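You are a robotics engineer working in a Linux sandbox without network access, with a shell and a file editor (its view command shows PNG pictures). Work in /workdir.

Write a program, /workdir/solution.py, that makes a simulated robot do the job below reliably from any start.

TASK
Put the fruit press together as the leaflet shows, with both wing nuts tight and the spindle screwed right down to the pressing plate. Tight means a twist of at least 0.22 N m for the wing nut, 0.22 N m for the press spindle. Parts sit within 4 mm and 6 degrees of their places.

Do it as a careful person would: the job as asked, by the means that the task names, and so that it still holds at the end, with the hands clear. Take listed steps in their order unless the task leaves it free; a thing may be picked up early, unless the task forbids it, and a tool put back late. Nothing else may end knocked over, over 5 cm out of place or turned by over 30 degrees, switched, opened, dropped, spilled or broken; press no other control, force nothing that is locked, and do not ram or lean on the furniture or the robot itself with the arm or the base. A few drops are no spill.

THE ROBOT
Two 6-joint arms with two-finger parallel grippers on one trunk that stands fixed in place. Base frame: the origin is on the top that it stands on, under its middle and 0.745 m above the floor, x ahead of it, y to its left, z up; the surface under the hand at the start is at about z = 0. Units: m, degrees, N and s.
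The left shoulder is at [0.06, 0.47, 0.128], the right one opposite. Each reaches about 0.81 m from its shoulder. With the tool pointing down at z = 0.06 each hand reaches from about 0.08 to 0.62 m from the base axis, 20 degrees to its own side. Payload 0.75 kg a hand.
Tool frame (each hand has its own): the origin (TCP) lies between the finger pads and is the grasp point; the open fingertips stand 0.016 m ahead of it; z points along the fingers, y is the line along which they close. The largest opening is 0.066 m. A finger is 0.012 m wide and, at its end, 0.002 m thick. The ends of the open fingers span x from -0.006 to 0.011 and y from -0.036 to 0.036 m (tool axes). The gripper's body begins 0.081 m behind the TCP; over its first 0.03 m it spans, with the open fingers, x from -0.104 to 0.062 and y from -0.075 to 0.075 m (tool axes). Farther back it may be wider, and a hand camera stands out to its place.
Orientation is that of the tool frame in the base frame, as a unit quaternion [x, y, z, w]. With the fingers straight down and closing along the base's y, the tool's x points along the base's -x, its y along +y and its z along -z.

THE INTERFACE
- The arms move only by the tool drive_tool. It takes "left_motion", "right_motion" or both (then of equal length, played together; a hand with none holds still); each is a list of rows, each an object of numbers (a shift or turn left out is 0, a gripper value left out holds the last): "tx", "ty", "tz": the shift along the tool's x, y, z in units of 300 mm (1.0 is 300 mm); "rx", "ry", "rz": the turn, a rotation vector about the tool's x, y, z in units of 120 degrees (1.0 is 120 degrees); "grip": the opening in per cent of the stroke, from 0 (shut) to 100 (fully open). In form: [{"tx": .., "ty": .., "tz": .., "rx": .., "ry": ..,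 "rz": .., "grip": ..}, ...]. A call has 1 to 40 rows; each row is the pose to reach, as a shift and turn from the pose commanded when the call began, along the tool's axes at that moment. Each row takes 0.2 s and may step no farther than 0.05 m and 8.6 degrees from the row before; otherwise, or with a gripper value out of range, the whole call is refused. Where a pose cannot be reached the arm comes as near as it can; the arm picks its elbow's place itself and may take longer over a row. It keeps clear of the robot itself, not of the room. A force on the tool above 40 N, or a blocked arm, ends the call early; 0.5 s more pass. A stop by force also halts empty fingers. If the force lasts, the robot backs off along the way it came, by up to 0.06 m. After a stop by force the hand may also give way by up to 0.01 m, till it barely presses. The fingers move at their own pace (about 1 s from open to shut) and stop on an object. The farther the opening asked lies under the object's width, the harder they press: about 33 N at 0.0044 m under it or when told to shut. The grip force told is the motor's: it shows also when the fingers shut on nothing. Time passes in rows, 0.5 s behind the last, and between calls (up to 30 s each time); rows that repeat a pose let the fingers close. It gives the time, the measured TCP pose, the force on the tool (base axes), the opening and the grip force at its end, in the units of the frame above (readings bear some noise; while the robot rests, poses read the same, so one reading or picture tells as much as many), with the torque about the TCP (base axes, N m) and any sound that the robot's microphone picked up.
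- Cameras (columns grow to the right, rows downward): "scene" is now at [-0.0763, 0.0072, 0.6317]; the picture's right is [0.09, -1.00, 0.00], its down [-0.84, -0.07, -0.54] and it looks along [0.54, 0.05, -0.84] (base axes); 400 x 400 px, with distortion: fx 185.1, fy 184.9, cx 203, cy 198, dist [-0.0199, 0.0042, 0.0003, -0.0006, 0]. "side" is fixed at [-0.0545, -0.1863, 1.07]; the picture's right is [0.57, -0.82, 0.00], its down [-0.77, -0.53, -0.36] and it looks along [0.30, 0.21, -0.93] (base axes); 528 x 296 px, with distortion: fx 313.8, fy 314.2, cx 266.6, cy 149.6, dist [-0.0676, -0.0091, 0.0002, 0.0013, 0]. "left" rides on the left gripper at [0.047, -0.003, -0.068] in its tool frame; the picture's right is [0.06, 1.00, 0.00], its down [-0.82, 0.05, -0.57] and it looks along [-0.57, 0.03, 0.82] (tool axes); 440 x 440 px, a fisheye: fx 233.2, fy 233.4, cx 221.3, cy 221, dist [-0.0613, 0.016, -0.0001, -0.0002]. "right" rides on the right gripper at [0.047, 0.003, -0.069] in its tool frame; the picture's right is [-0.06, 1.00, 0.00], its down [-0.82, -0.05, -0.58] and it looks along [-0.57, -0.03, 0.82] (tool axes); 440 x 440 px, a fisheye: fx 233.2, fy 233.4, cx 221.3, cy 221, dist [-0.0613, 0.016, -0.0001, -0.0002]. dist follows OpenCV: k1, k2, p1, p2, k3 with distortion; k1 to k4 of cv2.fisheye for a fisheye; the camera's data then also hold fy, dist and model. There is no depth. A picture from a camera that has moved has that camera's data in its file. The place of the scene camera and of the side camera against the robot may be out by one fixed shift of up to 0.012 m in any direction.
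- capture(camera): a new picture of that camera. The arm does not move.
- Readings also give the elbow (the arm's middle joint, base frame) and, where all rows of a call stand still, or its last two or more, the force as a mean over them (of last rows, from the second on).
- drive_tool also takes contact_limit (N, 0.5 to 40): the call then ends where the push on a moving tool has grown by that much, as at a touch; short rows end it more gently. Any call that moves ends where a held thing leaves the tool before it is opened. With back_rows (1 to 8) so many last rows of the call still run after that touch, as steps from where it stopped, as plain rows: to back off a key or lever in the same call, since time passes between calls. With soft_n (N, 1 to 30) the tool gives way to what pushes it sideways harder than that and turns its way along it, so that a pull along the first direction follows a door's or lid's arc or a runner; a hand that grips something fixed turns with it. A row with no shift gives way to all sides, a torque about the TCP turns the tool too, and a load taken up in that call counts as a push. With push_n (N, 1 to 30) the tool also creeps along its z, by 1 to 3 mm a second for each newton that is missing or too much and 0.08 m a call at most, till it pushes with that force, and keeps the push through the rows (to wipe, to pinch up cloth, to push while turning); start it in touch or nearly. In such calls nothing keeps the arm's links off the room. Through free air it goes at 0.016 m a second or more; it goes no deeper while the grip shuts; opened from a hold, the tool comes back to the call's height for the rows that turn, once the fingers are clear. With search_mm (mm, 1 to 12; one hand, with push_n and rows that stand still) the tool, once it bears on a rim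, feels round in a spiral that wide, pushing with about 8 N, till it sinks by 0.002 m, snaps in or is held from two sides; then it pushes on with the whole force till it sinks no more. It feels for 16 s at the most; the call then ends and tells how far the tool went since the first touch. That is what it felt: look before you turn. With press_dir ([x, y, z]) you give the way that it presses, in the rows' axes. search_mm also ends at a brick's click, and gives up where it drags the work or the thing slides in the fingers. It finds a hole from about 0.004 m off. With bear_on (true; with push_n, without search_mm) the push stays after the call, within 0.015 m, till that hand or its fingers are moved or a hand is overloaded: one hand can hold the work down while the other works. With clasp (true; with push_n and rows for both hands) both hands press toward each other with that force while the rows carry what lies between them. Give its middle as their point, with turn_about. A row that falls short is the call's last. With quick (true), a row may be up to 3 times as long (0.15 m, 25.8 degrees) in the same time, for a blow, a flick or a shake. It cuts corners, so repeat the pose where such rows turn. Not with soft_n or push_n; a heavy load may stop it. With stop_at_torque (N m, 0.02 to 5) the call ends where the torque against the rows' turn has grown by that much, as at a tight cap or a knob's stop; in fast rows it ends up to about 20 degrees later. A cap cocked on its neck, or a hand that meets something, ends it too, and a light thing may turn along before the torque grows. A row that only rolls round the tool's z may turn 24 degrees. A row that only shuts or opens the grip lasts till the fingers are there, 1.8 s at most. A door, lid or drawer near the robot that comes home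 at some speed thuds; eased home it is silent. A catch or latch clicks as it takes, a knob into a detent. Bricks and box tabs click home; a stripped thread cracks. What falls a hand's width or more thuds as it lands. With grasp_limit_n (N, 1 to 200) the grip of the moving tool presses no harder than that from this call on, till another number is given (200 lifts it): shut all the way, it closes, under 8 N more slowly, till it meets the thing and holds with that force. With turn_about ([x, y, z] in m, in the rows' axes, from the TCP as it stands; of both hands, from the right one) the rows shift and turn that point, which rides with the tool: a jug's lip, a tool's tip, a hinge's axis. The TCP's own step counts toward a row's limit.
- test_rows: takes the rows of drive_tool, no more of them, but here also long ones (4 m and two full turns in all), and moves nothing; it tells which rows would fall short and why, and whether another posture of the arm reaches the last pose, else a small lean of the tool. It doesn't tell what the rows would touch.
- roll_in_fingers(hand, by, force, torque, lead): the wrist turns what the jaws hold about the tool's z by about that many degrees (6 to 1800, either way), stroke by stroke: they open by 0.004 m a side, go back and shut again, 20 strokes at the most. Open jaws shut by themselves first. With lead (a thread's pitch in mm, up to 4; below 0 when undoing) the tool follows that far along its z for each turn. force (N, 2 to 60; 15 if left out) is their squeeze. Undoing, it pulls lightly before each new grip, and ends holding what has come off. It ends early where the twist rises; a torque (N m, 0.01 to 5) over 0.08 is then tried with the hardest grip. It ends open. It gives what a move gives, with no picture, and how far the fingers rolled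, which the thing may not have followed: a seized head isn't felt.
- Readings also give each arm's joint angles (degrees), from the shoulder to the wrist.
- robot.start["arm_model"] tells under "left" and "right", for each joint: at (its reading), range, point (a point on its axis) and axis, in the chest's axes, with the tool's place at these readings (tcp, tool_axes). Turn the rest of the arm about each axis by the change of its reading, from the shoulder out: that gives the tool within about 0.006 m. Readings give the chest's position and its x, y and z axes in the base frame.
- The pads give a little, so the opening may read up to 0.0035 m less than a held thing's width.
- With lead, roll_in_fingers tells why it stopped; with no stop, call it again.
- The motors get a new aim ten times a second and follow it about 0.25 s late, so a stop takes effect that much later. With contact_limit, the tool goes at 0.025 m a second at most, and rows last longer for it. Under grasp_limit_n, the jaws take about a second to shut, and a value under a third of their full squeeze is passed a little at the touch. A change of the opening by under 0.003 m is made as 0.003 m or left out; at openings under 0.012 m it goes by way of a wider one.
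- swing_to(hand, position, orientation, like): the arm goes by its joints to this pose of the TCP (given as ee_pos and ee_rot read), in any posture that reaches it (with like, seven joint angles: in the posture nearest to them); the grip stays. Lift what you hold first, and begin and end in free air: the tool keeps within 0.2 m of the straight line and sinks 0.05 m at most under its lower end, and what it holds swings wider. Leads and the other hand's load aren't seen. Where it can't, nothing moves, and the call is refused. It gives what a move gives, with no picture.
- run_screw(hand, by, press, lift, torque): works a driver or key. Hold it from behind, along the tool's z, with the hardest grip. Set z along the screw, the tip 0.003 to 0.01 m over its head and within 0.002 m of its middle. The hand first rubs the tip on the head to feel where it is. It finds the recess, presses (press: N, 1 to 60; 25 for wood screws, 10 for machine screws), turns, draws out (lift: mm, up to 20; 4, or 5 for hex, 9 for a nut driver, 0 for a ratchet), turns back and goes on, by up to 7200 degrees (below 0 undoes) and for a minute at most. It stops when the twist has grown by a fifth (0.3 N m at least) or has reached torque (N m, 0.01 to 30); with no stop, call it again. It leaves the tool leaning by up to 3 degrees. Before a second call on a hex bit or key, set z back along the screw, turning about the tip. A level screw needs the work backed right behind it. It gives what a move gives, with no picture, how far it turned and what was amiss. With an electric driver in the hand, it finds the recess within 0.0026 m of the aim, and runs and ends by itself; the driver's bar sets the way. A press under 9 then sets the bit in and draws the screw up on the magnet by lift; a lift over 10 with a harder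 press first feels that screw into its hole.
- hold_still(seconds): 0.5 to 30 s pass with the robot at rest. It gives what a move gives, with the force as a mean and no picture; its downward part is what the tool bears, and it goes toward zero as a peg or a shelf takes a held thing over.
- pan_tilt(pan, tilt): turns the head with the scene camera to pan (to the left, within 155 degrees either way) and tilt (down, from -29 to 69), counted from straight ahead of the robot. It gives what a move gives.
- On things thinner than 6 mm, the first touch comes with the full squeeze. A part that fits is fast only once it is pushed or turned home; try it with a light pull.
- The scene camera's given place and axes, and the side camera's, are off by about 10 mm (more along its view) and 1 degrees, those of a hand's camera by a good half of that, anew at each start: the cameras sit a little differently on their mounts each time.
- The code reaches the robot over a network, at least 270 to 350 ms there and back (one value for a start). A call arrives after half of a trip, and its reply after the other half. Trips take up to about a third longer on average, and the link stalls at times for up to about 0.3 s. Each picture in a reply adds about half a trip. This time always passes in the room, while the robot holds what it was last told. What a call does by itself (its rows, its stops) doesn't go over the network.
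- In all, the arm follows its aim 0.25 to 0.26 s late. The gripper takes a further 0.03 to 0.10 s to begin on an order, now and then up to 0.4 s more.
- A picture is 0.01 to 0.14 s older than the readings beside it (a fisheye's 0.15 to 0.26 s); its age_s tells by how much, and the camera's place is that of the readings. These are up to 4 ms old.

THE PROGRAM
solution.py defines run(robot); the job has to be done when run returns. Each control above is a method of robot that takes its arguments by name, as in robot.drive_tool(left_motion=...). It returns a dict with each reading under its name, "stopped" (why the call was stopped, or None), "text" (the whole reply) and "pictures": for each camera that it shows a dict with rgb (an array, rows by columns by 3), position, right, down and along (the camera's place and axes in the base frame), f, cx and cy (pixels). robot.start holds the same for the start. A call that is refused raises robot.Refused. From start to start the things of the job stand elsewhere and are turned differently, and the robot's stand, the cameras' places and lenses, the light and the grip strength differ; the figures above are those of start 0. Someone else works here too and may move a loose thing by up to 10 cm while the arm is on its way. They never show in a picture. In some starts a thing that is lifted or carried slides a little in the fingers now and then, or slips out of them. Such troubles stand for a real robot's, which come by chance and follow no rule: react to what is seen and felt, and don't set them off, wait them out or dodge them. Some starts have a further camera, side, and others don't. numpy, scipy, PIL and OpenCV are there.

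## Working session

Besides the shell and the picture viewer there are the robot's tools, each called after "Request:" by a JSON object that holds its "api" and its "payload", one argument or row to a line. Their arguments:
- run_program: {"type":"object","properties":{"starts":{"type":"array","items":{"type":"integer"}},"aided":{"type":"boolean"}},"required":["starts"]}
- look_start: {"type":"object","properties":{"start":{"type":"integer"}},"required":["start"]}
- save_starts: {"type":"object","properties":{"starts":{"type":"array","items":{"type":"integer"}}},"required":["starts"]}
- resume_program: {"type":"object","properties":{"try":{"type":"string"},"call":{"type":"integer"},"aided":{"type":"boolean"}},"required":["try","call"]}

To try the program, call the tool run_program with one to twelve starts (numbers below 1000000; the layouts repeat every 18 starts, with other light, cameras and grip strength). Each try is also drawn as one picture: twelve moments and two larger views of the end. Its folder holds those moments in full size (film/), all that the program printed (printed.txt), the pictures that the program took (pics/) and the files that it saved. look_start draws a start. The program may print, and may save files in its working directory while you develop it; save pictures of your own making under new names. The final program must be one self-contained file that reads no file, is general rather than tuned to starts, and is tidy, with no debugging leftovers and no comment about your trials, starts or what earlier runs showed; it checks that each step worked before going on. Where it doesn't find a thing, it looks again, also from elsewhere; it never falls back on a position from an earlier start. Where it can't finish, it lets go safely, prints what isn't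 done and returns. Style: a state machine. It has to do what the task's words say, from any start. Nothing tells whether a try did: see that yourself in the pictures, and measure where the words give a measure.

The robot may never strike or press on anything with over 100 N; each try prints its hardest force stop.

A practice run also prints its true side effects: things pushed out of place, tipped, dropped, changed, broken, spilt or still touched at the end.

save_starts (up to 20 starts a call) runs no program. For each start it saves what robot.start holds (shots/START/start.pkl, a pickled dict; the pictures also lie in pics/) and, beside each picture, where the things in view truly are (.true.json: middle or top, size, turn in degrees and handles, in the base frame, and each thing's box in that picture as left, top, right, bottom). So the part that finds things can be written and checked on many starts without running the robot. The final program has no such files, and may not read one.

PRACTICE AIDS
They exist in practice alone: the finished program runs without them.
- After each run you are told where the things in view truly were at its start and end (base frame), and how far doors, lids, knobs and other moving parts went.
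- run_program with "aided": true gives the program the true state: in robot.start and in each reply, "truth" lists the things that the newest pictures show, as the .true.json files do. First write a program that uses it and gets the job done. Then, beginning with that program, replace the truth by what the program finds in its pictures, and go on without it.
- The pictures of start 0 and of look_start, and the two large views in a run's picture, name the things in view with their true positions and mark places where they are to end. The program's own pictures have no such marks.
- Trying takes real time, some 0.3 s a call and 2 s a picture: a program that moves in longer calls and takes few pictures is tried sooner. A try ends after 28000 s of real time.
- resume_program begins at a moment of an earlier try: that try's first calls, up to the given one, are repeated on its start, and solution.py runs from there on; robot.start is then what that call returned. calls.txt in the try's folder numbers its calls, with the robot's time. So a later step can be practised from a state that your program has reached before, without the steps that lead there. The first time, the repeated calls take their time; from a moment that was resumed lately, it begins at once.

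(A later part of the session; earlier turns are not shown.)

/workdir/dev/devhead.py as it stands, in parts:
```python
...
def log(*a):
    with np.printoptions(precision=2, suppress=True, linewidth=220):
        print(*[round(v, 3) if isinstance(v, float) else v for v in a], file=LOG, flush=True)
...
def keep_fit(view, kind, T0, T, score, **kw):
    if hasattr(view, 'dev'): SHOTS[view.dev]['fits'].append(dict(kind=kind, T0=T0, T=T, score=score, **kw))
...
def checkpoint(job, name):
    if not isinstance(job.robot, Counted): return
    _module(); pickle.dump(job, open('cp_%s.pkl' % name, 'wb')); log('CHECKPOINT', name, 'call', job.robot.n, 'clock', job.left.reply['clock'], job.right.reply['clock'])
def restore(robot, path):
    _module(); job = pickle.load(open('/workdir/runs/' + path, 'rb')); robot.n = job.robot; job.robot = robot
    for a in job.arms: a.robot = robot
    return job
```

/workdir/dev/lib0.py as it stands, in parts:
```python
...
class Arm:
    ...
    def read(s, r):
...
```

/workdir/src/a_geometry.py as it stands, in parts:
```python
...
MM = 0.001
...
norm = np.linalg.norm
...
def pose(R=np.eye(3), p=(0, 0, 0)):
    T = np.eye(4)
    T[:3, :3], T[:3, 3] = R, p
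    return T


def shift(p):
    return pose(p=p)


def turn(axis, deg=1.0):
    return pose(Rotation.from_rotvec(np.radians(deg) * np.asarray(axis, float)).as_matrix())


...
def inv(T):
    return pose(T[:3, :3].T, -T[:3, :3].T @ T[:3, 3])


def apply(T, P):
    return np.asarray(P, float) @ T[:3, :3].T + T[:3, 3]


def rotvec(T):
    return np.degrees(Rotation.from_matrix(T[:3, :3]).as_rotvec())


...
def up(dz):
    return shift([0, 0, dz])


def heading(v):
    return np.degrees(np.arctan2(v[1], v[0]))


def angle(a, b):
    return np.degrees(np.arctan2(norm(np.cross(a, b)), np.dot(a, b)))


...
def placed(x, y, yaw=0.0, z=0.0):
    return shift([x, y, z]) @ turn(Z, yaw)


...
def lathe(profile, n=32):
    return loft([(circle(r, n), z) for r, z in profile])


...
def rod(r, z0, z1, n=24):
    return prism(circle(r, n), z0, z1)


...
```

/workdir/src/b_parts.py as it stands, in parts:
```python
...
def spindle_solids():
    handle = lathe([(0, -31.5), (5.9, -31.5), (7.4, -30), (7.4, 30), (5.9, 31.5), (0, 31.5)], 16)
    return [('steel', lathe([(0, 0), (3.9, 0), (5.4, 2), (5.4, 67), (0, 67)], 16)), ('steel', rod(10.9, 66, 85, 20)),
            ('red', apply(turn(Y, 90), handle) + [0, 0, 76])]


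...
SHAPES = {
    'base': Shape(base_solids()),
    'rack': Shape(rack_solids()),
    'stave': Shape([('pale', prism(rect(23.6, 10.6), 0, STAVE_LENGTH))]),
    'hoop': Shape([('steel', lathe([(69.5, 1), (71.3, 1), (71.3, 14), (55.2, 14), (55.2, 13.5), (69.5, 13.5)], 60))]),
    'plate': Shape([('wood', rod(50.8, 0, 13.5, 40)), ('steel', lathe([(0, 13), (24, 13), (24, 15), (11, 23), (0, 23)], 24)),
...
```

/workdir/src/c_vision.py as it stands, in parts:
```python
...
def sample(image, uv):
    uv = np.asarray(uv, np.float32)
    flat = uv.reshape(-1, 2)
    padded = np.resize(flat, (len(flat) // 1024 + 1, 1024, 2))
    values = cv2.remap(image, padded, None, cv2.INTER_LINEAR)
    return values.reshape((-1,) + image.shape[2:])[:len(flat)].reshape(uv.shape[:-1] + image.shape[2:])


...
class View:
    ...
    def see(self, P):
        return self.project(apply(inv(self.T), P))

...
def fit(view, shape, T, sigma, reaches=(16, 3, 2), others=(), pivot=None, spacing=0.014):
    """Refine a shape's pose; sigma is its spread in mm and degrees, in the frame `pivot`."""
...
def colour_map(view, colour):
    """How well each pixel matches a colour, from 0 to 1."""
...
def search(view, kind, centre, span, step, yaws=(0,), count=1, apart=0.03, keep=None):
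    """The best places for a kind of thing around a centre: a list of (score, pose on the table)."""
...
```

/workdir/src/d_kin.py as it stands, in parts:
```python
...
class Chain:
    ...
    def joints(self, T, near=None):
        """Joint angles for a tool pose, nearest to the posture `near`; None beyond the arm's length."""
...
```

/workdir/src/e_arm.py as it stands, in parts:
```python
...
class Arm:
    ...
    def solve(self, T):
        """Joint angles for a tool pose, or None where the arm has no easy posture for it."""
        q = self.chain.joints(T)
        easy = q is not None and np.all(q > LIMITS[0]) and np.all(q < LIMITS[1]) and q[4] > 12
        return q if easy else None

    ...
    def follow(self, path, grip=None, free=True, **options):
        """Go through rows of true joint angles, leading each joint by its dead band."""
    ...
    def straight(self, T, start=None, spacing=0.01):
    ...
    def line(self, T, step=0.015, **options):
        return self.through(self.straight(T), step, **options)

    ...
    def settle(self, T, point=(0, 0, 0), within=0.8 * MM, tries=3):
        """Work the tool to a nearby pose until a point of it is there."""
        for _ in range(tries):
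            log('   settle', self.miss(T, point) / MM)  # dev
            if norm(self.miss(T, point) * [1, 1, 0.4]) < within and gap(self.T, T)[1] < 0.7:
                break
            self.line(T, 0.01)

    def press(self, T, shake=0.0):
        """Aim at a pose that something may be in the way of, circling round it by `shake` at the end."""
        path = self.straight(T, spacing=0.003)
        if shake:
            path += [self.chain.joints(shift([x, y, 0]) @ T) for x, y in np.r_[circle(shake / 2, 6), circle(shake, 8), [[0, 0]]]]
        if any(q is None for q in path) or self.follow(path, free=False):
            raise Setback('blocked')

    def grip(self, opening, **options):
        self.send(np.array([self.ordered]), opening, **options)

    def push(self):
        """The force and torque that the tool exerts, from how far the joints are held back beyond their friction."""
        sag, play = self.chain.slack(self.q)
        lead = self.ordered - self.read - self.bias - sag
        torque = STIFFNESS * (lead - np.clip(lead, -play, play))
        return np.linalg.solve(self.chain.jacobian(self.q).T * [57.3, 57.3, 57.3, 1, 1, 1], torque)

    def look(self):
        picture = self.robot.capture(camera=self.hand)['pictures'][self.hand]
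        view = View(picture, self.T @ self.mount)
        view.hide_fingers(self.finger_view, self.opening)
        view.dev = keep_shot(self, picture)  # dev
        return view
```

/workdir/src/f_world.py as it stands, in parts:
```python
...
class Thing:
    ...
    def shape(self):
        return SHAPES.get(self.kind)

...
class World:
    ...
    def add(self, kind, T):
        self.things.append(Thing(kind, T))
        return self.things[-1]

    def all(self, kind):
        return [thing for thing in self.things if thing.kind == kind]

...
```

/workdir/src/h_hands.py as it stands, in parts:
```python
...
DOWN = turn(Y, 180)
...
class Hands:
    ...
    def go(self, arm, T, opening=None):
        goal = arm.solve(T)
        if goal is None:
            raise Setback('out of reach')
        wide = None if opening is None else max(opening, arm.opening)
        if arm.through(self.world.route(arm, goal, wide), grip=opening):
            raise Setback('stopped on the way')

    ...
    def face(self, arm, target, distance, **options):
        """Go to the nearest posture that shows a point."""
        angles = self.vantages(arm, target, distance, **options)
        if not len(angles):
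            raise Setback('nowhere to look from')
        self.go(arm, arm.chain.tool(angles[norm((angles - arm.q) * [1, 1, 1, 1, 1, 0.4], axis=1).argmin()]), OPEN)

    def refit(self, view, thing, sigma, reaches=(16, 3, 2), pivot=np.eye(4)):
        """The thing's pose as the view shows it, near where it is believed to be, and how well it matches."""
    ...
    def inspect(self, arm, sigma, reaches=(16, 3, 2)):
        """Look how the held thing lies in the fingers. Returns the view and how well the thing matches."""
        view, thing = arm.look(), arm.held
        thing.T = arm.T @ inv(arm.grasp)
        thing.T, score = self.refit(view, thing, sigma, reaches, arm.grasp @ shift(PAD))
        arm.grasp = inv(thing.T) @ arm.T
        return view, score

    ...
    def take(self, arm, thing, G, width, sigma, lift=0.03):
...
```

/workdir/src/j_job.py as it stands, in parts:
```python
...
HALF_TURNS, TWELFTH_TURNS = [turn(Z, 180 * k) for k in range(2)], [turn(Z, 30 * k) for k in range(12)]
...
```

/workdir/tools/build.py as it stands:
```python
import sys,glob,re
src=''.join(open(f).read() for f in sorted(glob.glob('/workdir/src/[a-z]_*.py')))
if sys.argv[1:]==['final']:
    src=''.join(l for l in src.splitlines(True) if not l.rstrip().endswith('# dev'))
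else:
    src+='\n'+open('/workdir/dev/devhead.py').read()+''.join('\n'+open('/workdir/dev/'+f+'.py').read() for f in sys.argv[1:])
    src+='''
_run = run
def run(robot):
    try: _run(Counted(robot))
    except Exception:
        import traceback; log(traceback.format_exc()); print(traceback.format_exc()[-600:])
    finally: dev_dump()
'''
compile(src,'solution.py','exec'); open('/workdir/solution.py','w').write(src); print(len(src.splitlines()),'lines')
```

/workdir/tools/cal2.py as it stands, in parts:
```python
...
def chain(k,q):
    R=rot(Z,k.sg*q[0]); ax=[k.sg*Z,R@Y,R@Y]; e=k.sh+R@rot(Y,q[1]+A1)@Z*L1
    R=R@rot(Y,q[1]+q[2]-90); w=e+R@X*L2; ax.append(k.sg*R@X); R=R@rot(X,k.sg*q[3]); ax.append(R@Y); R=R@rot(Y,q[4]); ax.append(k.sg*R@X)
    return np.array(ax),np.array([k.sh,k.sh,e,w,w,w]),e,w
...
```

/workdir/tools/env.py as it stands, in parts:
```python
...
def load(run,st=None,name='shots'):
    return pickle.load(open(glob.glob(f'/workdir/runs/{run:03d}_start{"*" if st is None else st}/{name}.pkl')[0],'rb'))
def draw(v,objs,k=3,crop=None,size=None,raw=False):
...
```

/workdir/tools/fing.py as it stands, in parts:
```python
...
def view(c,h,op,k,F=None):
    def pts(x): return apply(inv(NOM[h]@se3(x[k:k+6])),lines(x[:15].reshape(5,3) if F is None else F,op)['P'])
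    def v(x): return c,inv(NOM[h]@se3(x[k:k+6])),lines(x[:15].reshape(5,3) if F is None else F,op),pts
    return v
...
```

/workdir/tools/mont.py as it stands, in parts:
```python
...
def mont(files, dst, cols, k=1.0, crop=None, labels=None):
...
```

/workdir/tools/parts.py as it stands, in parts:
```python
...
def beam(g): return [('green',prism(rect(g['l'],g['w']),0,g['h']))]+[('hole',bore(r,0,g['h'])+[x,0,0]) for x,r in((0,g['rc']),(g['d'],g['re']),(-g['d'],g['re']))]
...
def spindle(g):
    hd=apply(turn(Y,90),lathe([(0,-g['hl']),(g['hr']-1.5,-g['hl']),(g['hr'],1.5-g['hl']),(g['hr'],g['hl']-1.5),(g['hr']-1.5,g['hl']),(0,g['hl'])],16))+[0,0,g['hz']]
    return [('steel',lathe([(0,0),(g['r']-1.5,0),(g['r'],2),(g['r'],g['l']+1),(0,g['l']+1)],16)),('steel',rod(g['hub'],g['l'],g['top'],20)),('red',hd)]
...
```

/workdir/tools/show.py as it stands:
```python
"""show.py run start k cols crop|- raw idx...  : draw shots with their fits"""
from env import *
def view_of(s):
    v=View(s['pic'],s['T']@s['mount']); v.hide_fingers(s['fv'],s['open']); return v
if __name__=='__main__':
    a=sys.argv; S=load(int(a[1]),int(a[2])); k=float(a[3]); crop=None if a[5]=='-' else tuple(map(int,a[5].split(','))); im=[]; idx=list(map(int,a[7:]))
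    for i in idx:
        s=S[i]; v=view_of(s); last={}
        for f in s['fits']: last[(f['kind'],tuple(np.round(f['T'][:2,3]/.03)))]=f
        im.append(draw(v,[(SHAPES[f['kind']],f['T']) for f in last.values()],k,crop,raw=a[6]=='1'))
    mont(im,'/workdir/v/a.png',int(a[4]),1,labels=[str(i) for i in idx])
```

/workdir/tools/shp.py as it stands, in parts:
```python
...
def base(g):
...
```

```bash
cd /workdir; cat >> src/c_vision.py <<'E'


def match(view, shape, poses, reach=0.015):
    """Of these poses, each free to slide a little on the table, the one whose silhouette covers the shape's colours best."""
    solids = [(finish, grid.reshape(-1, 3) * MM) for finish, grid in shape.solids if finish != 'hole']
    middle = apply(poses[0], np.concatenate([P for _, P in solids]).mean(0))
    pixels = (view.see(middle + MM * np.array([X, Y])) - view.see(middle)).T / MM
    outlines = [[view.see(apply(T, P)) for _, P in solids] for T in poses]
    spread, slide = np.concatenate(sum(outlines, [])), int(min(reach * norm(pixels, 2), 40)) + 1
    corner = np.floor(spread.min(0)) - 4
    size = np.int32(np.minimum(spread.max(0) - corner + 5, 400))
    window = np.stack(np.meshgrid(*(c - slide + np.arange(n + 2 * slide) for c, n in zip(corner, size))), -1)
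    maps = {finish: sample((2 * colour_map(view, finish) - 1) * view.valid, window) for finish, _ in solids}
    best = -1, None
    for T, outline in zip(poses, outlines):
        masks = {finish: np.zeros(size[::-1], np.float32) for finish in maps}
        for (finish, _), uv in zip(solids, outline):
            for other, mask in masks.items():
                cv2.fillConvexPoly(mask, cv2.convexHull(np.int32(8 * (uv - corner))), float(other == finish), shift=3)
        templates = {finish: 2 * mask - cv2.dilate(mask, np.ones((5, 5))) for finish, mask in masks.items()}
        scores = sum(cv2.matchTemplate(maps[finish], template, cv2.TM_CCORR) for finish, template in templates.items())
        _, score, _, at = cv2.minMaxLoc(scores / (sum(abs(template).sum() for template in templates.values()) + 1))
        if score > best[0]:
            best = score, shift([*np.linalg.solve(pixels, np.array(at) - slide), 0]) @ T
    return best
E
python3 - <<'E'
p='src/c_vision.py'; s=open(p).read()
s=s.replace("'brown'","'wood'").replace("'grey'","'steel'"); open(p,'w').write(s)
p='src/b_parts.py'; s=open(p).read()
s=s.replace("'brown'","'wood'").replace("'grey'","'steel'")
s=s.replace("""    return [('steel', lathe([(0, 0), (3.9, 0), (5.4, 2), (5.4, 67), (0, 67)], 16)), ('steel', rod(10.9, 66, 85, 20)),
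            ('red', apply(turn(Y, 90), handle) + [0, 0, 76])]""","""    return [('red', apply(turn(Y, 90), handle) + [0, 0, 76]), ('steel', rod(10.9, 66, 85, 20)),
            ('steel', lathe([(0, 0), (3.9, 0), (5.4, 2), (5.4, 67), (0, 67)], 16))]""")
open(p,'w').write(s)
E
cd tools; cat > nut1.py <<'E'
from show import *
import re
RESTS={'nut':[(up(.009)@turn(X,90)@up(-.009),360,[2,2,.5,3,8,7]),(np.eye(4),180,[2,2,.5,.3,.3,7])],
 'spindle':[(up(.0085)@turn(X,-85)@up(-.038),360,[2,2,.7,2,6,4])]}
def rest_pose(v,kind,xy):
    out=[(*match(v,SHAPES[kind],[placed(*xy,yaw)@rest for yaw in range(0,period,10)]),sigma,rest) for rest,period,sigma in RESTS[kind]]
    out.sort(key=lambda o:-o[0]); m,T,sigma,rest=out[0]
    T,sc=fit(v,SHAPES[kind],T,sigma,(5,3,2),pivot=T@inv(rest)@up(.009),spacing=.008)
    return T,sc,m,out[-1][0]
kind=sys.argv[1]
im=[];lab=[]
for st in (1,2,3,5,6,8,9,15):
    S=load(10,st)
    for l in open(f'/workdir/runs/010_start{st}/log.txt'):
        m=re.match(r'VIEW %s (\S+) (\d+) \[\s*(\S+)\s+(\S+)'%('nut' if kind=='nut' else '(?:spindle|block)'),l)
        if not m: continue
        v=view_of(S[int(m[2])]); t=time.time()
        F=search(v,kind,(float(m[3])*MM,float(m[4])*MM),(.16,.16) if kind!='nut' else (.03,.03),.003,range(0,360,10) if kind!='nut' else [0],count=2)
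        sc0,P=F[0]
        if sc0<.3: continue
        T,sc,mm,rv=rest_pose(v,kind,P[:2,3])
        print(st,m[1],m[2],np.array([f[0] for f in F]),'match %.2f %.2f fit %.2f'%(mm,rv,sc),apply(T,[0,0,.009 if kind=='nut' else .038])*1000,'%.0f roll %.0f tilt %.0f'%(heading(T[:3,0]),90-angle(T[:3,0],Z),angle(T[:3,2],Z)),'%.1fs'%(time.time()-t))
        im.append(draw(v,[(SHAPES[kind],T)],2.6 if kind=='nut' else 1.3,size=(80,80) if kind=='nut' else (160,160))); lab.append('%d:%s'%(st,m[2]))
mont(im,'/workdir/v/%s.png'%kind,10,1,labels=lab)
E
python3 nut1.py nut; python3 nut1.py spindle
```

```text
1 0.27 14 [ 1.   -0.01] match 0.81 0.53 fit 0.62 [ 481.36 -148.62    9.  ] -147 roll 0 tilt 89 0.0s
1 0.15 15 [1.   0.04] match 0.74 0.53 fit 0.60 [ 482.31 -148.71    8.98] -148 roll -1 tilt 89 0.1s
1 0.27 16 [ 1.   -0.09] match 0.76 0.58 fit 0.64 [ 411.03 -152.54    8.96] 155 roll -1 tilt 89 0.0s
1 0.15 17 [1.   0.13] match 0.74 0.54 fit 0.63 [ 411.69 -153.08    8.99] 153 roll -4 tilt 91 0.1s
2 0.27 14 [0.95 0.65] match 0.64 0.37 fit 0.65 [ 433.32 -218.09    8.98] 27 roll -1 tilt 90 0.0s
2 0.27 16 [ 1.   -0.08] match 0.70 0.43 fit 0.67 [ 466.45 -326.      8.97] -51 roll -1 tilt 91 0.0s
2 0.15 17 [1.   0.17] match 0.72 0.48 fit 0.66 [ 465.54 -326.13    8.84] -51 roll 0 tilt 90 0.1s
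3 0.27 13 [1.   0.18] match 0.70 0.59 fit 0.67 [543.23  44.15   8.98] 52 roll -1 tilt 90 0.0s
3 0.15 14 [1.   0.25] match 0.77 0.57 fit 0.71 [543.97  42.65   8.8 ] 54 roll 0 tilt 91 0.1s
3 0.27 16 [ 1.   -0.33] match 0.83 0.55 fit 0.67 [ 424.32 -197.78    8.96] -171 roll -1 tilt 90 0.0s
3 0.15 17 [ 0.98 -0.33] match 0.79 0.48 fit 0.64 [ 424.86 -197.17    8.74] -171 roll -3 tilt 90 0.1s
5 0.27 14 [ 1.   -0.24] match 0.79 0.54 fit 0.64 [ 435.55 -228.67    9.  ] 48 roll -0 tilt 91 0.0s
5 0.15 15 [ 1.   -0.33] match 0.75 0.48 fit 0.62 [ 437.24 -229.16    8.94] 46 roll -1 tilt 91 0.1s
5 0.27 16 [1.   0.25] match 0.64 0.52 fit 0.61 [ 445.44 -345.91    8.96] -15 roll 1 tilt 92 0.0s
5 0.15 17 [1.   0.24] match 0.65 0.44 fit 0.60 [ 445.5  -345.79    8.92] -15 roll 1 tilt 92 0.1s
6 0.27 14 [ 1.   -0.04] match 0.76 0.57 fit 0.68 [ 457.52 -176.02    8.92] 81 roll -0 tilt 90 0.0s
6 0.15 15 [1.   0.25] match 0.70 0.50 fit 0.68 [ 458.81 -174.97    8.95] 83 roll 0 tilt 92 0.1s
8 0.27 14 [ 1.   -0.25] match 0.80 0.50 fit 0.66 [ 456.07 -336.94    8.94] -82 roll 3 tilt 91 0.0s
8 0.15 15 [ 0.92 -0.33] match 0.52 0.43 fit 0.66 [ 456.4  -336.94    8.86] -82 roll 4 tilt 89 0.1s
8 0.27 16 [ 1.   -0.33] match 0.78 0.52 fit 0.67 [ 456.69 -337.79    8.95] -83 roll 1 tilt 92 0.0s
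8 0.15 17 [ 0.78 -0.04] match 0.45 0.40 fit 0.63 [ 456.4  -337.03    8.82] -81 roll 2 tilt 89 0.1s
9 0.27 14 [1.   0.29] match 0.72 0.48 fit 0.60 [506.29 -38.31   9.02] 81 roll 0 tilt 90 0.0s
9 0.15 15 [1.   0.31] match 0.76 0.51 fit 0.62 [506.51 -38.24   9.13] 81 roll 0 tilt 90 0.1s
9 0.27 16 [ 1.   -0.19] match 0.79 0.50 fit 0.67 [ 457.43 -205.3     8.99] 56 roll -2 tilt 90 0.0s
9 0.15 17 [ 1.   -0.08] match 0.76 0.48 fit 0.60 [ 457.47 -207.14    8.95] 55 roll -4 tilt 89 0.1s
15 0.27 14 [1.   0.11] match 0.84 0.49 fit 0.68 [ 450.04 -190.47    8.96] -81 roll 4 tilt 91 0.0s
15 0.15 15 [1.  0.2] match 0.81 0.49 fit 0.65 [ 450.17 -190.31    9.01] -79 roll -4 tilt 89 0.1s
15 0.27 16 [ 1.   -0.17] match 0.66 0.34 fit 0.66 [ 501.29 -110.39    8.99] 80 roll -0 tilt 0 0.0s
15 0.15 17 [ 1.   -0.01] match 0.68 0.29 fit 0.63 [ 502.97 -111.      9.06] 80 roll 0 tilt 0 0.1s
1 0.27 18 [1.  0.6] match 0.60 0.60 fit 0.72 [ 548.05 -346.08    8.46] 114 roll 0 tilt 86 0.1s
1 0.15 19 [1.   0.63] match 0.40 0.40 fit 0.65 [ 547.42 -346.94    9.1 ] 114 roll -1 tilt 85 0.1s
1 0.27 20 [1.  0.6] match 0.52 0.52 fit 0.59 [ 548.1  -348.75    8.53] 113 roll -0 tilt 86 0.1s
1 0.15 21 [0.89 0.58] match 0.45 0.45 fit 0.60 [ 549.   -349.82    8.55] 112 roll -1 tilt 85 0.1s
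2 0.27 18 [1.  0.6] match 0.54 0.54 fit 0.61 [ 365.71 -523.88    8.41] -96 roll -6 tilt 85 0.1s
2 0.15 19 [0.49 0.44] match 0.18 0.18 fit 0.72 [ 365.12 -522.66    8.56] -99 roll 1 tilt 86 0.2s
3 0.27 18 [1.   0.61] match 0.55 0.55 fit 0.63 [ 553.62 -352.72    8.54] -82 roll -4 tilt 85 0.1s
3 0.15 19 [1.   0.61] match 0.53 0.53 fit 0.63 [ 554.03 -351.97    8.23] -84 roll 2 tilt 84 0.1s
3 0.27 20 [0.63 0.3 ] match 0.31 0.31 fit 0.59 [ 554.08 -353.11    8.58] -83 roll -2 tilt 85 0.1s
3 0.15 21 [0.37 0.35] match 0.04 0.04 fit 0.00 [ 632.28 -340.26    8.5 ] 160 roll 0 tilt 85 0.1s
5 0.27 18 [0.98 0.6 ] match 0.58 0.58 fit 0.63 [ 567.76 -393.77    8.46] 172 roll -1 tilt 86 0.1s
5 0.15 19 [0.62 0.36] match 0.41 0.41 fit 0.54 [ 567.7  -394.3     8.24] 171 roll -0 tilt 86 0.1s
6 0.27 16 [0.8 0.6] match 0.34 0.34 fit 0.63 [ 518.18 -418.22    8.17] 124 roll -0 tilt 86 0.1s
6 0.15 17 [0.61 0.49] match 0.07 0.07 fit 0.51 [ 518.43 -417.5     8.21] 125 roll -0 tilt 86 0.1s
8 0.27 18 [0.81 0.6 ] match 0.37 0.37 fit 0.51 [ 498.92 -419.53    8.45] -148 roll 6 tilt 85 0.1s
8 0.15 19 [0.55 0.55] match 0.12 0.12 fit 0.41 [ 494.48 -422.13    8.04] -147 roll -6 tilt 85 0.1s
9 0.27 18 [0.96 0.63] match 0.64 0.64 fit 0.51 [ 432.21 -286.53    8.28] 79 roll 0 tilt 85 0.1s
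9 0.15 19 [0.8  0.79] match 0.47 0.47 fit 0.61 [ 430.7  -283.49    8.39] 83 roll -8 tilt 86 0.1s
15 0.27 18 [1.  0.6] match 0.64 0.64 fit 0.66 [ 588.1  -336.07    8.64] -180 roll -1 tilt 86 0.1s
15 0.15 19 [1.  0.7] match 0.72 0.72 fit 0.66 [ 585.32 -337.45    9.05] -180 roll -2 tilt 83 0.1s
15 0.27 20 [1.   0.75] match 0.64 0.64 fit 0.66 [ 588.87 -336.74    8.57] 180 roll -2 tilt 86 0.1s
15 0.15 21 [0.31 0.24] match 0.34 0.34 fit 0.18 [ 578.45 -184.92    8.76] -97 roll -0 tilt 84 0.1s
```

```bash
cd /workdir
cat > dev/nutlib.py <<'E'
RESTS={'nut':[(up(.009)@turn(X,90)@up(-.009),360,[2,2,.5,3,8,7]),(np.eye(4),180,[2,2,.5,.3,.3,7])],
 'spindle':[(up(.0085)@turn(X,-85)@up(-.038),360,[2,2,.7,2,6,4])]}
def find_small(job,arm,kind,xy,d=.2,span=.03):
    job.face(arm,np.r_[xy,0],d,room=.02); v=arm.look()
    P=search(v,kind,xy,(span,span),.003,range(0,360,10) if kind!='nut' else [0])[0][1]
    out=[(*match(v,SHAPES[kind],[placed(*P[:2,3],yaw)@rest for yaw in range(0,period,10)]),sigma,rest) for rest,period,sigma in RESTS[kind]]
    m,T,sigma,rest=max(out,key=lambda o:o[0])
    T,sc=fit(v,SHAPES[kind],T,sigma,(5,3,2),pivot=T@inv(rest)@up(.009),spacing=.008); keep_fit(v,kind,T,T,sc); log('found',kind,m,sc,T[:3,3]/MM)
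    return job.world.add(kind,T)
def state(arm,tag):
    T=arm.T@inv(arm.grasp) if arm.held else arm.T; r=arm.reply; h=arm.hand
    log(tag,'j6 %.1f lead %.2f'%(arm.q[5],arm.ordered[5]-arm.read[5]),T[:3,3]/MM,'tilt %.1f'%min(angle(T[:3,2],Z),angle(T[:3,2],-Z)),'open %.1f'%(arm.opening/MM),r[h+'_grip_force'],'F',r[h+'_wrist_force'],'M',r[h+'_ft_torque'],'push',arm.push()[:3])
E
cat > dev/x1.py <<'E'
def run(robot):
    job=restore(robot,'010_start15/cp_beam.pkl'); W=job.world; arm=job.right
    W.things=[t for t in W.things if t.kind!='nut']; beam=W.all('beam')[0]
    nut=find_small(job,arm,'nut',(.5,-.11))
    G=up(.0234)@turn(Z,90)@DOWN
    stud=job.base.T@shift([0,-.105,.1715])
    q=[(arm.solve(nut.T@S@G),S) for S in HALF_TURNS]; nut.T=nut.T@min((p for p in q if p[0] is not None),key=lambda p:abs(p[0][5]))[1]
    job.take(arm,nut,G,.042,[2,2,.5,.3,.3,4])
    job.inspect(arm,[1,1,1,3,3,2]); log('grasp',inv(arm.grasp)[:3,3]/MM,rotvec(inv(G)@arm.grasp))
    goal=min((stud@turn(Z,a) for a in range(0,360,10)),key=lambda g:999 if arm.solve(g@arm.grasp) is None else abs(arm.solve(g@arm.grasp)[5]+160))
    job.go(arm,up(.022)@goal@arm.grasp)
    v,sc=job.inspect(arm,[1,1,1,3,3,2])
    B,sc=job.refit(v,beam,[2,2,.7,.2,.2,1],pivot=inv(beam.T)@stud); goal=B@inv(beam.T)@goal
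    log('goal',goal[:3,3]/MM)
    foot=inv(arm.grasp)[:3,3]
    arm.line(up(.005)@goal@arm.grasp); arm.settle(up(.005)@goal@arm.grasp,foot); state(arm,'hover')
    checkpoint(job,'hover'); pickle.dump(goal,open('goal.pkl','wb'))
    for z in (2,0,-2,-4,-6):
        arm.press(up(z*MM)@goal@arm.grasp); state(arm,'z %d'%z)
    job.inspect(arm,[1,1,1,3,3,2])
    for k in range(1,11):
        arm.press(up(-.006)@goal@turn(Z,-32*k)@arm.grasp); state(arm,'turn %d'%(32*k))
    job.inspect(arm,[1,1,1,3,3,2])
    arm.follow([arm.q],free=False); arm.grip(.052); T=nut.T; arm.held=None; state(arm,'open'); job.refit(arm.look(),nut,[1,1,2,3,3,2])
    checkpoint(job,'open')
E
python3 tools/build.py nutlib x1
```

```text
1251 lines
```

Request:
{"api": "resume_program", "payload": {
  "try": "010_start15",
  "call": 82
}}

```text
start 15: the program ran to its end; ended at 238 s after 35 calls; force stops 0; side effects: none; picture: runs/011_start15/film.png
truly, at the start (base frame, m): press stave middle [0.281, 0.401, 0.06], turned -86.0 degrees; press stave middle [0.284, 0.361, 0.06], turned -86.0 degrees; press stave middle [0.287, 0.321, 0.06], turned -86.0 degrees; press stave middle [0.29, 0.281, 0.06], turned -86.0 degrees; press stave middle [0.293, 0.241, 0.06], turned -86.0 degrees; press stave middle [0.296, 0.202, 0.06], turned -86.0 degrees; press stave middle [0.244, -0.169, 0.06], turned -86.0 degrees; press stave middle [0.246, -0.209, 0.06], turned -86.0 degrees; press stave middle [0.249, -0.249, 0.06], turned -86.0 degrees; press stave middle [0.252, -0.289, 0.06], turned -86.0 degrees; press stave middle [0.254, -0.328, 0.06], turned -86.0 degrees; press stave middle [0.257, -0.368, 0.06], turned -86.0 degrees; press hoop middle [0.422, 0.231, 0.007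], turned -96.0 degrees; pressing plate middle [0.518, 0.399, 0.056], turned 89.0 degrees; press beam middle [0.333, -0.313, 0.006], turned 90.0 degrees; wing nut middle [0.506, -0.113, 0.012], turned -99.0 degrees
truly, at the end (base frame, m): press stave middle [0.281, 0.401, 0.06], turned -86.0 degrees; press stave middle [0.284, 0.361, 0.06], turned -86.0 degrees; press stave middle [0.287, 0.321, 0.06], turned -86.0 degrees; press stave middle [0.29, 0.281, 0.06], turned -86.0 degrees; press stave middle [0.293, 0.241, 0.06], turned -86.0 degrees; press stave middle [0.296, 0.202, 0.06], turned -86.0 degrees; press stave middle [0.244, -0.169, 0.06], turned -86.0 degrees; press stave middle [0.246, -0.209, 0.06], turned -86.0 degrees; press stave middle [0.249, -0.249, 0.06], turned -86.0 degrees; press stave middle [0.252, -0.289, 0.06], turned -86.0 degrees; press stave middle [0.254, -0.328, 0.06], turned -86.0 degrees; press stave middle [0.257, -0.368, 0.06], turned -86.0 degrees; press hoop middle [0.422, 0.231, 0.007], turned -96.0 degrees; pressing plate middle [0.518, 0.399, 0.056], turned 89.0 degrees; press beam middle [0.32, 0.001, 0.156], turned -90.0 degrees; wing nut middle [0.321, -0.105, 0.18], turned 171.0 degrees
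```

```bash
cd /workdir; cat runs/011_start15/log.txt | cut -c1-190; cd tools; python3 show.py 11 15 2.4 6 150,60,310,230 0 1 2 3 4 5 6
```

```text
found nut 0.73 0.631 [ 501.59 -112.19   -0.03]
   route 3 short 11.9 room -44.3
  fit 1 nut 0.64 [-0.09  0.08 -0.12] [ 0.    0.02 -0.14]
   settle [-1.08 -0.31 -1.33]
   settle [0.35 0.75 2.53]
gripped 0.039 33.8 [ 0.05  0.39 -0.87]
  fit 2 nut 0.65 [ 0.29  0.16 -1.35] [ 0.39  0.56 -0.66]
grasp [ 0.28 -0.41 22.96] [-0.64 -0.28  0.44]
   route 3 short 13.5 room -44.8
  fit 3 nut 0.61 [ 0.34 -0.04 -0.6 ] [-0.13 -0.06 -0.25]
  fit 3 beam 0.38 [ 2.2   1.63 -0.41] [-0.02 -0.01  0.16]
goal [ 315.3  -103.65  171.09]
   settle [-0.44 -0.57 -0.22]
hover j6 -163.4 lead 0.15 [ 315.74 -103.08  176.31] tilt 0.1 open 39.1 32.3 F [0.6, 1.8, 2.8] M [-0.05, 0.04, 0.0] push [-1.36 -2.   -1.5 ]
CHECKPOINT hover call 97 clock 86.0 201.4
z 2 j6 -163.9 lead -0.00 [ 315.06 -104.01  173.15] tilt 0.2 open 39.1 33.0 F [4.8, 6.4, 1.8] M [-0.04, -0.01, -0.03] push [-1.57 -2.3  -1.48]
z 0 j6 -163.9 lead 0.55 [ 314.62 -103.64  172.82] tilt 0.3 open 39.1 33.4 F [4.3, 6.8, 0.9] M [-0.08, -0.03, 0.0] push [-0.09  0.06 -0.  ]
z -2 j6 -163.6 lead 0.23 [ 314.54 -103.72  170.91] tilt 0.3 open 38.7 33.4 F [-0.7, 0.4, 8.7] M [-0.05, 0.04, 0.06] push [ 3.44  4.98 -0.08]
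z -4 j6 -163.8 lead -0.09 [ 314.22 -104.42  169.64] tilt 0.1 open 38.7 33.1 F [-2.7, -2.3, 7.1] M [-0.09, 0.06, -0.07] push [ 3.45  4.98 -0.5 ]
z -6 j6 -163.7 lead 0.33 [ 314.34 -104.49  169.61] tilt 0.1 open 38.7 32.4 F [-0.9, -1.1, 11.2] M [-0.15, 0.11, 0.08] push [ 0.16  0.26 -4.69]
  fit 4 nut 0.57 [ 0.13  0.07 -0.78] [ 0.47 -0.47  0.04]
turn 32 j6 -131.7 lead 0.58 [ 314.62 -104.45  170.17] tilt 0.4 open 38.7 33.7 F [-1.7, -4.3, 7.2] M [0.06, 0.04, 0.09] push [ 4.62  6.99 -1.6 ]
turn 64 j6 -99.8 lead 0.48 [ 314.66 -104.83  170.  ] tilt 0.2 open 38.7 32.6 F [-5.7, -6.7, 2.8] M [0.05, -0.03, 0.08] push [ 4.03  5.97 -0.87]
turn 96 j6 -67.9 lead 0.36 [ 314.65 -104.89  169.89] tilt 0.2 open 38.7 33.2 F [-4.0, -4.7, 6.2] M [-0.03, -0.05, 0.11] push [-0.76 -1.13 -5.71]
turn 128 j6 -36.3 lead 0.42 [ 314.5  -104.92  169.69] tilt 0.0 open 38.7 33.1 F [-1.6, -3.2, 7.0] M [-0.09, -0.09, 0.07] push [-2.45 -3.36 -6.8 ]
turn 160 j6 -4.7 lead 0.67 [ 314.25 -104.98  169.34] tilt 0.0 open 38.7 32.8 F [-3.2, -4.2, 7.8] M [-0.1, -0.07, 0.08] push [-0.3  -0.12 -4.86]
turn 192 j6 27.3 lead 0.61 [ 314.05 -104.87  169.42] tilt 0.1 open 38.7 32.9 F [1.0, 3.7, 4.9] M [-0.22, 0.02, 0.09] push [-2.91 -3.83 -3.67]
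turn 224 j6 59.5 lead 0.48 [ 314.1  -104.75  169.02] tilt 0.1 open 38.7 33.4 F [-1.5, -2.6, 7.5] M [-0.12, 0.12, 0.09] push [-0.87 -1.06 -5.05]
turn 256 j6 91.8 lead 0.36 [ 314.09 -104.48  168.84] tilt 0.1 open 38.7 32.6 F [-0.2, -0.7, 10.8] M [-0.2, 0.14, 0.08] push [-1.04 -1.43 -4.98]
turn 288 j6 124.1 lead 0.36 [ 314.16 -104.38  168.64] tilt 0.2 open 38.7 33.1 F [-2.2, -2.8, 7.1] M [0.02, 0.07, 0.07] push [-1.43 -2.02 -5.04]
turn 320 j6 156.4 lead 0.36 [ 313.97 -104.28  168.35] tilt 0.2 open 38.7 32.9 F [-3.7, -6.3, 5.7] M [-0.01, -0.06, 0.07] push [ 3.95  5.81 -0.7 ]
  fit 5 nut 0.59 [-0.16  0.06 -0.65] [-2.69 -0.6  -0.83]
open j6 156.5 lead -0.11 [ 313.9  -104.79  190.13] tilt 1.2 open 51.5 0.1 F [0.4, 0.8, -0.5] M [-0.06, 0.02, 0.01] push [-0. -0. -0.]
  fit 6 nut 0.58 [ 0.05 -0.38  0.56] [-0.54  0.37  0.84]
CHECKPOINT open call 117 clock 86.0 237.2
```

View /workdir/v/a.png

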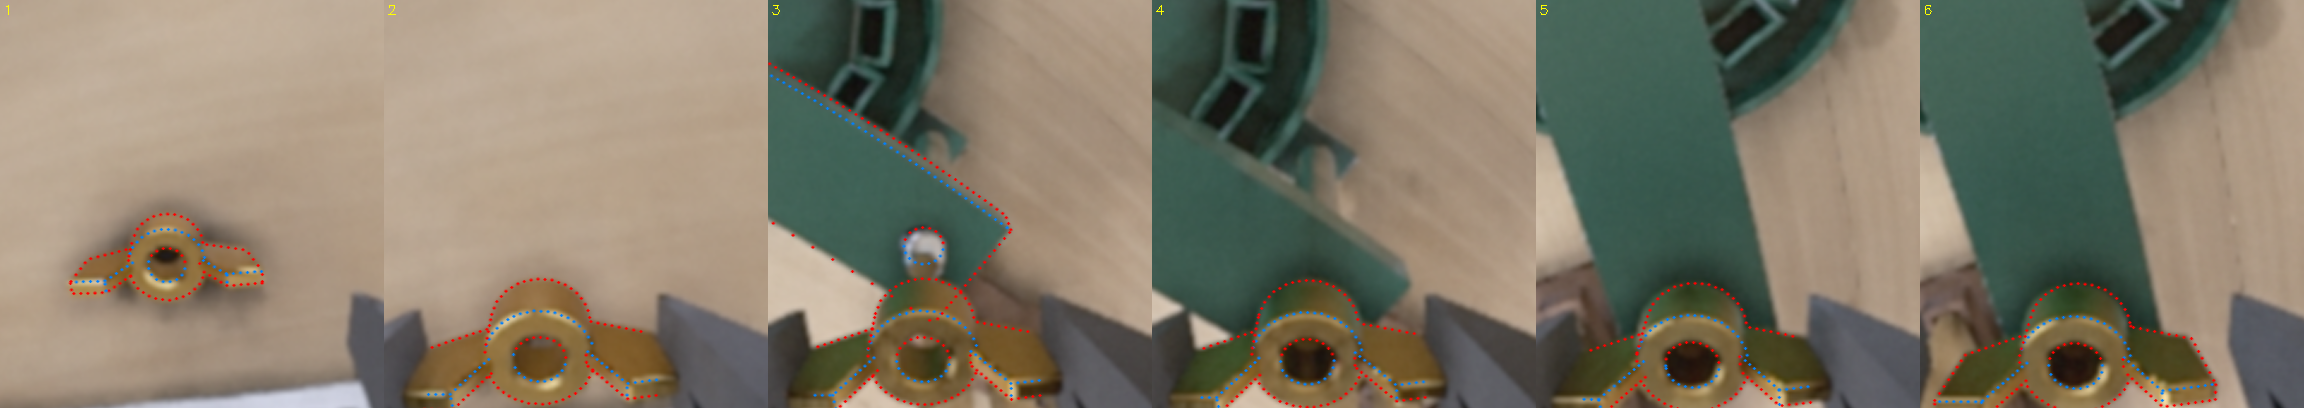

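```bash
cd /workdir; tail -3 runs/011_start15/calls.txt | cut -c1-150; cat > dev/x2.py <<'E'
def roll(arm,deg,dz=0,T=None,**k):
    T=arm.T if T is None else T
    return arm.follow(arm.straight(up(dz)@T@turn(Z,deg/2),T,.01)[1::2]+arm.straight(up(dz)@T@turn(Z,deg),up(dz)@T@turn(Z,deg/2))[1::2]+[arm.chain.joints(up(dz)@T@turn(Z,deg))],**k)
def run(robot):
    job=restore(robot,'011_start15/cp_open.pkl'); W=job.world; arm=job.right; nut=W.all('nut')[0]; beam=W.all('beam')[0]
    A=arm.T; xy=A[:2,3].copy()
    for stroke in range(12):
        roll(arm,-180,T=pose(arm.T[:3,:3],np.r_[xy,arm.T[2,3]]),grip=.052)
        nut.T,sc=job.refit(arm.look(),nut,[1,1,2,1,1,4]); log('nut',nut.T[:3,3]/MM,heading(nut.T[:3,0]))
        arm.grip(0); arm.held,arm.grasp=nut,inv(nut.T)@arm.T; state(arm,'grip')
        T=arm.T; tight=False
        for k in range(1,5):
            q=arm.chain.joints(up(-.0003*k)@T@turn(Z,45*k)); 
            st=arm.follow([arm.q+(q-arm.q)*s for s in np.linspace(.1,1,10)],free=False,stop_at_torque=.12); state(arm,'  turn')
            if st or arm.ordered[5]-arm.read[5]>1: tight=True; break
        if tight: break
        nut.T=arm.T@inv(arm.grasp); arm.follow([arm.q],free=False); arm.grip(.052); arm.held=None
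    checkpoint(job,'snug'); q=arm.q
    for k in range(1,16):
        arm.follow([q+[0,0,0,0,0,2*k-1],q+[0,0,0,0,0,2*k]],free=False); state(arm,'  tight')
        if k%5==0:
            v,_=job.inspect(arm,[1,1,1,3,3,4]); beam.T,sc=job.refit(v,beam,[2,2,.7,.2,.2,3],pivot=inv(beam.T)@nut.T)
    arm.follow([arm.q],free=False); arm.grip(.052)
E
python3 tools/build.py nutlib x2
```

```text
115 236.0 s drive_tool
116 237.2 s drive_tool
117 237.6 s capture
1249 lines
```

Request:
{"api": "resume_program", "payload": {
  "try": "011_start15",
  "call": 117
}}

```text
start 15: the program ran to its end; ended at 525 s after 126 calls; force stops 0; side effects: none; picture: runs/012_start15/film.png
truly, at the start (base frame, m): press stave middle [0.281, 0.401, 0.06], turned -86.0 degrees; press stave middle [0.284, 0.361, 0.06], turned -86.0 degrees; press stave middle [0.287, 0.321, 0.06], turned -86.0 degrees; press stave middle [0.29, 0.281, 0.06], turned -86.0 degrees; press stave middle [0.293, 0.241, 0.06], turned -86.0 degrees; press stave middle [0.296, 0.202, 0.06], turned -86.0 degrees; press stave middle [0.244, -0.169, 0.06], turned -86.0 degrees; press stave middle [0.246, -0.209, 0.06], turned -86.0 degrees; press stave middle [0.249, -0.249, 0.06], turned -86.0 degrees; press stave middle [0.252, -0.289, 0.06], turned -86.0 degrees; press stave middle [0.254, -0.328, 0.06], turned -86.0 degrees; press stave middle [0.257, -0.368, 0.06], turned -86.0 degrees; press hoop middle [0.422, 0.231, 0.007], turned -96.0 degrees; pressing plate middle [0.518, 0.399, 0.056], turned 89.0 degrees; press beam middle [0.333, -0.313, 0.006], turned 90.0 degrees; wing nut middle [0.506, -0.113, 0.012], turned -99.0 degrees
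truly, at the end (base frame, m): press stave middle [0.281, 0.401, 0.06], turned -86.0 degrees; press stave middle [0.284, 0.361, 0.06], turned -86.0 degrees; press stave middle [0.287, 0.321, 0.06], turned -86.0 degrees; press stave middle [0.29, 0.281, 0.06], turned -86.0 degrees; press stave middle [0.293, 0.241, 0.06], turned -86.0 degrees; press stave middle [0.296, 0.202, 0.06], turned -86.0 degrees; press stave middle [0.244, -0.169, 0.06], turned -86.0 degrees; press stave middle [0.246, -0.209, 0.06], turned -86.0 degrees; press stave middle [0.249, -0.249, 0.06], turned -86.0 degrees; press stave middle [0.252, -0.289, 0.06], turned -86.0 degrees; press stave middle [0.254, -0.328, 0.06], turned -86.0 degrees; press stave middle [0.257, -0.368, 0.06], turned -86.0 degrees; press hoop middle [0.422, 0.231, 0.007], turned -96.0 degrees; pressing plate middle [0.518, 0.399, 0.056], turned 89.0 degrees; press beam middle [0.32, -0.029, 0.156], turned -117.0 degrees; wing nut middle [0.273, -0.123, 0.174], turned 149.0 degrees
Traceback (most recent call last):
  File "solution.py", line 1246, in run
    try: _run(Counted(robot))
         ~~~~^^^^^^^^^^^^^^^^
  File "solution.py", line 1241, in run
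    v,_=job.inspect(arm,[1,1,1,3,3,4]); beam.T,sc=job.refit(v,beam,[2,2,.7,.2,.2,3],pivot=inv(beam.T)@nut.T)
        ~~~~~~~~~~~^^^^^^^^^^^^^^^^^^^
  File "solution.py", line 1005, in inspect
    thing.T = arm.T @ inv(arm.grasp)
    ^^^^^^^
AttributeError: 'NoneType' object has no attribute 'T' and no __dict__ for setting new attributes
```

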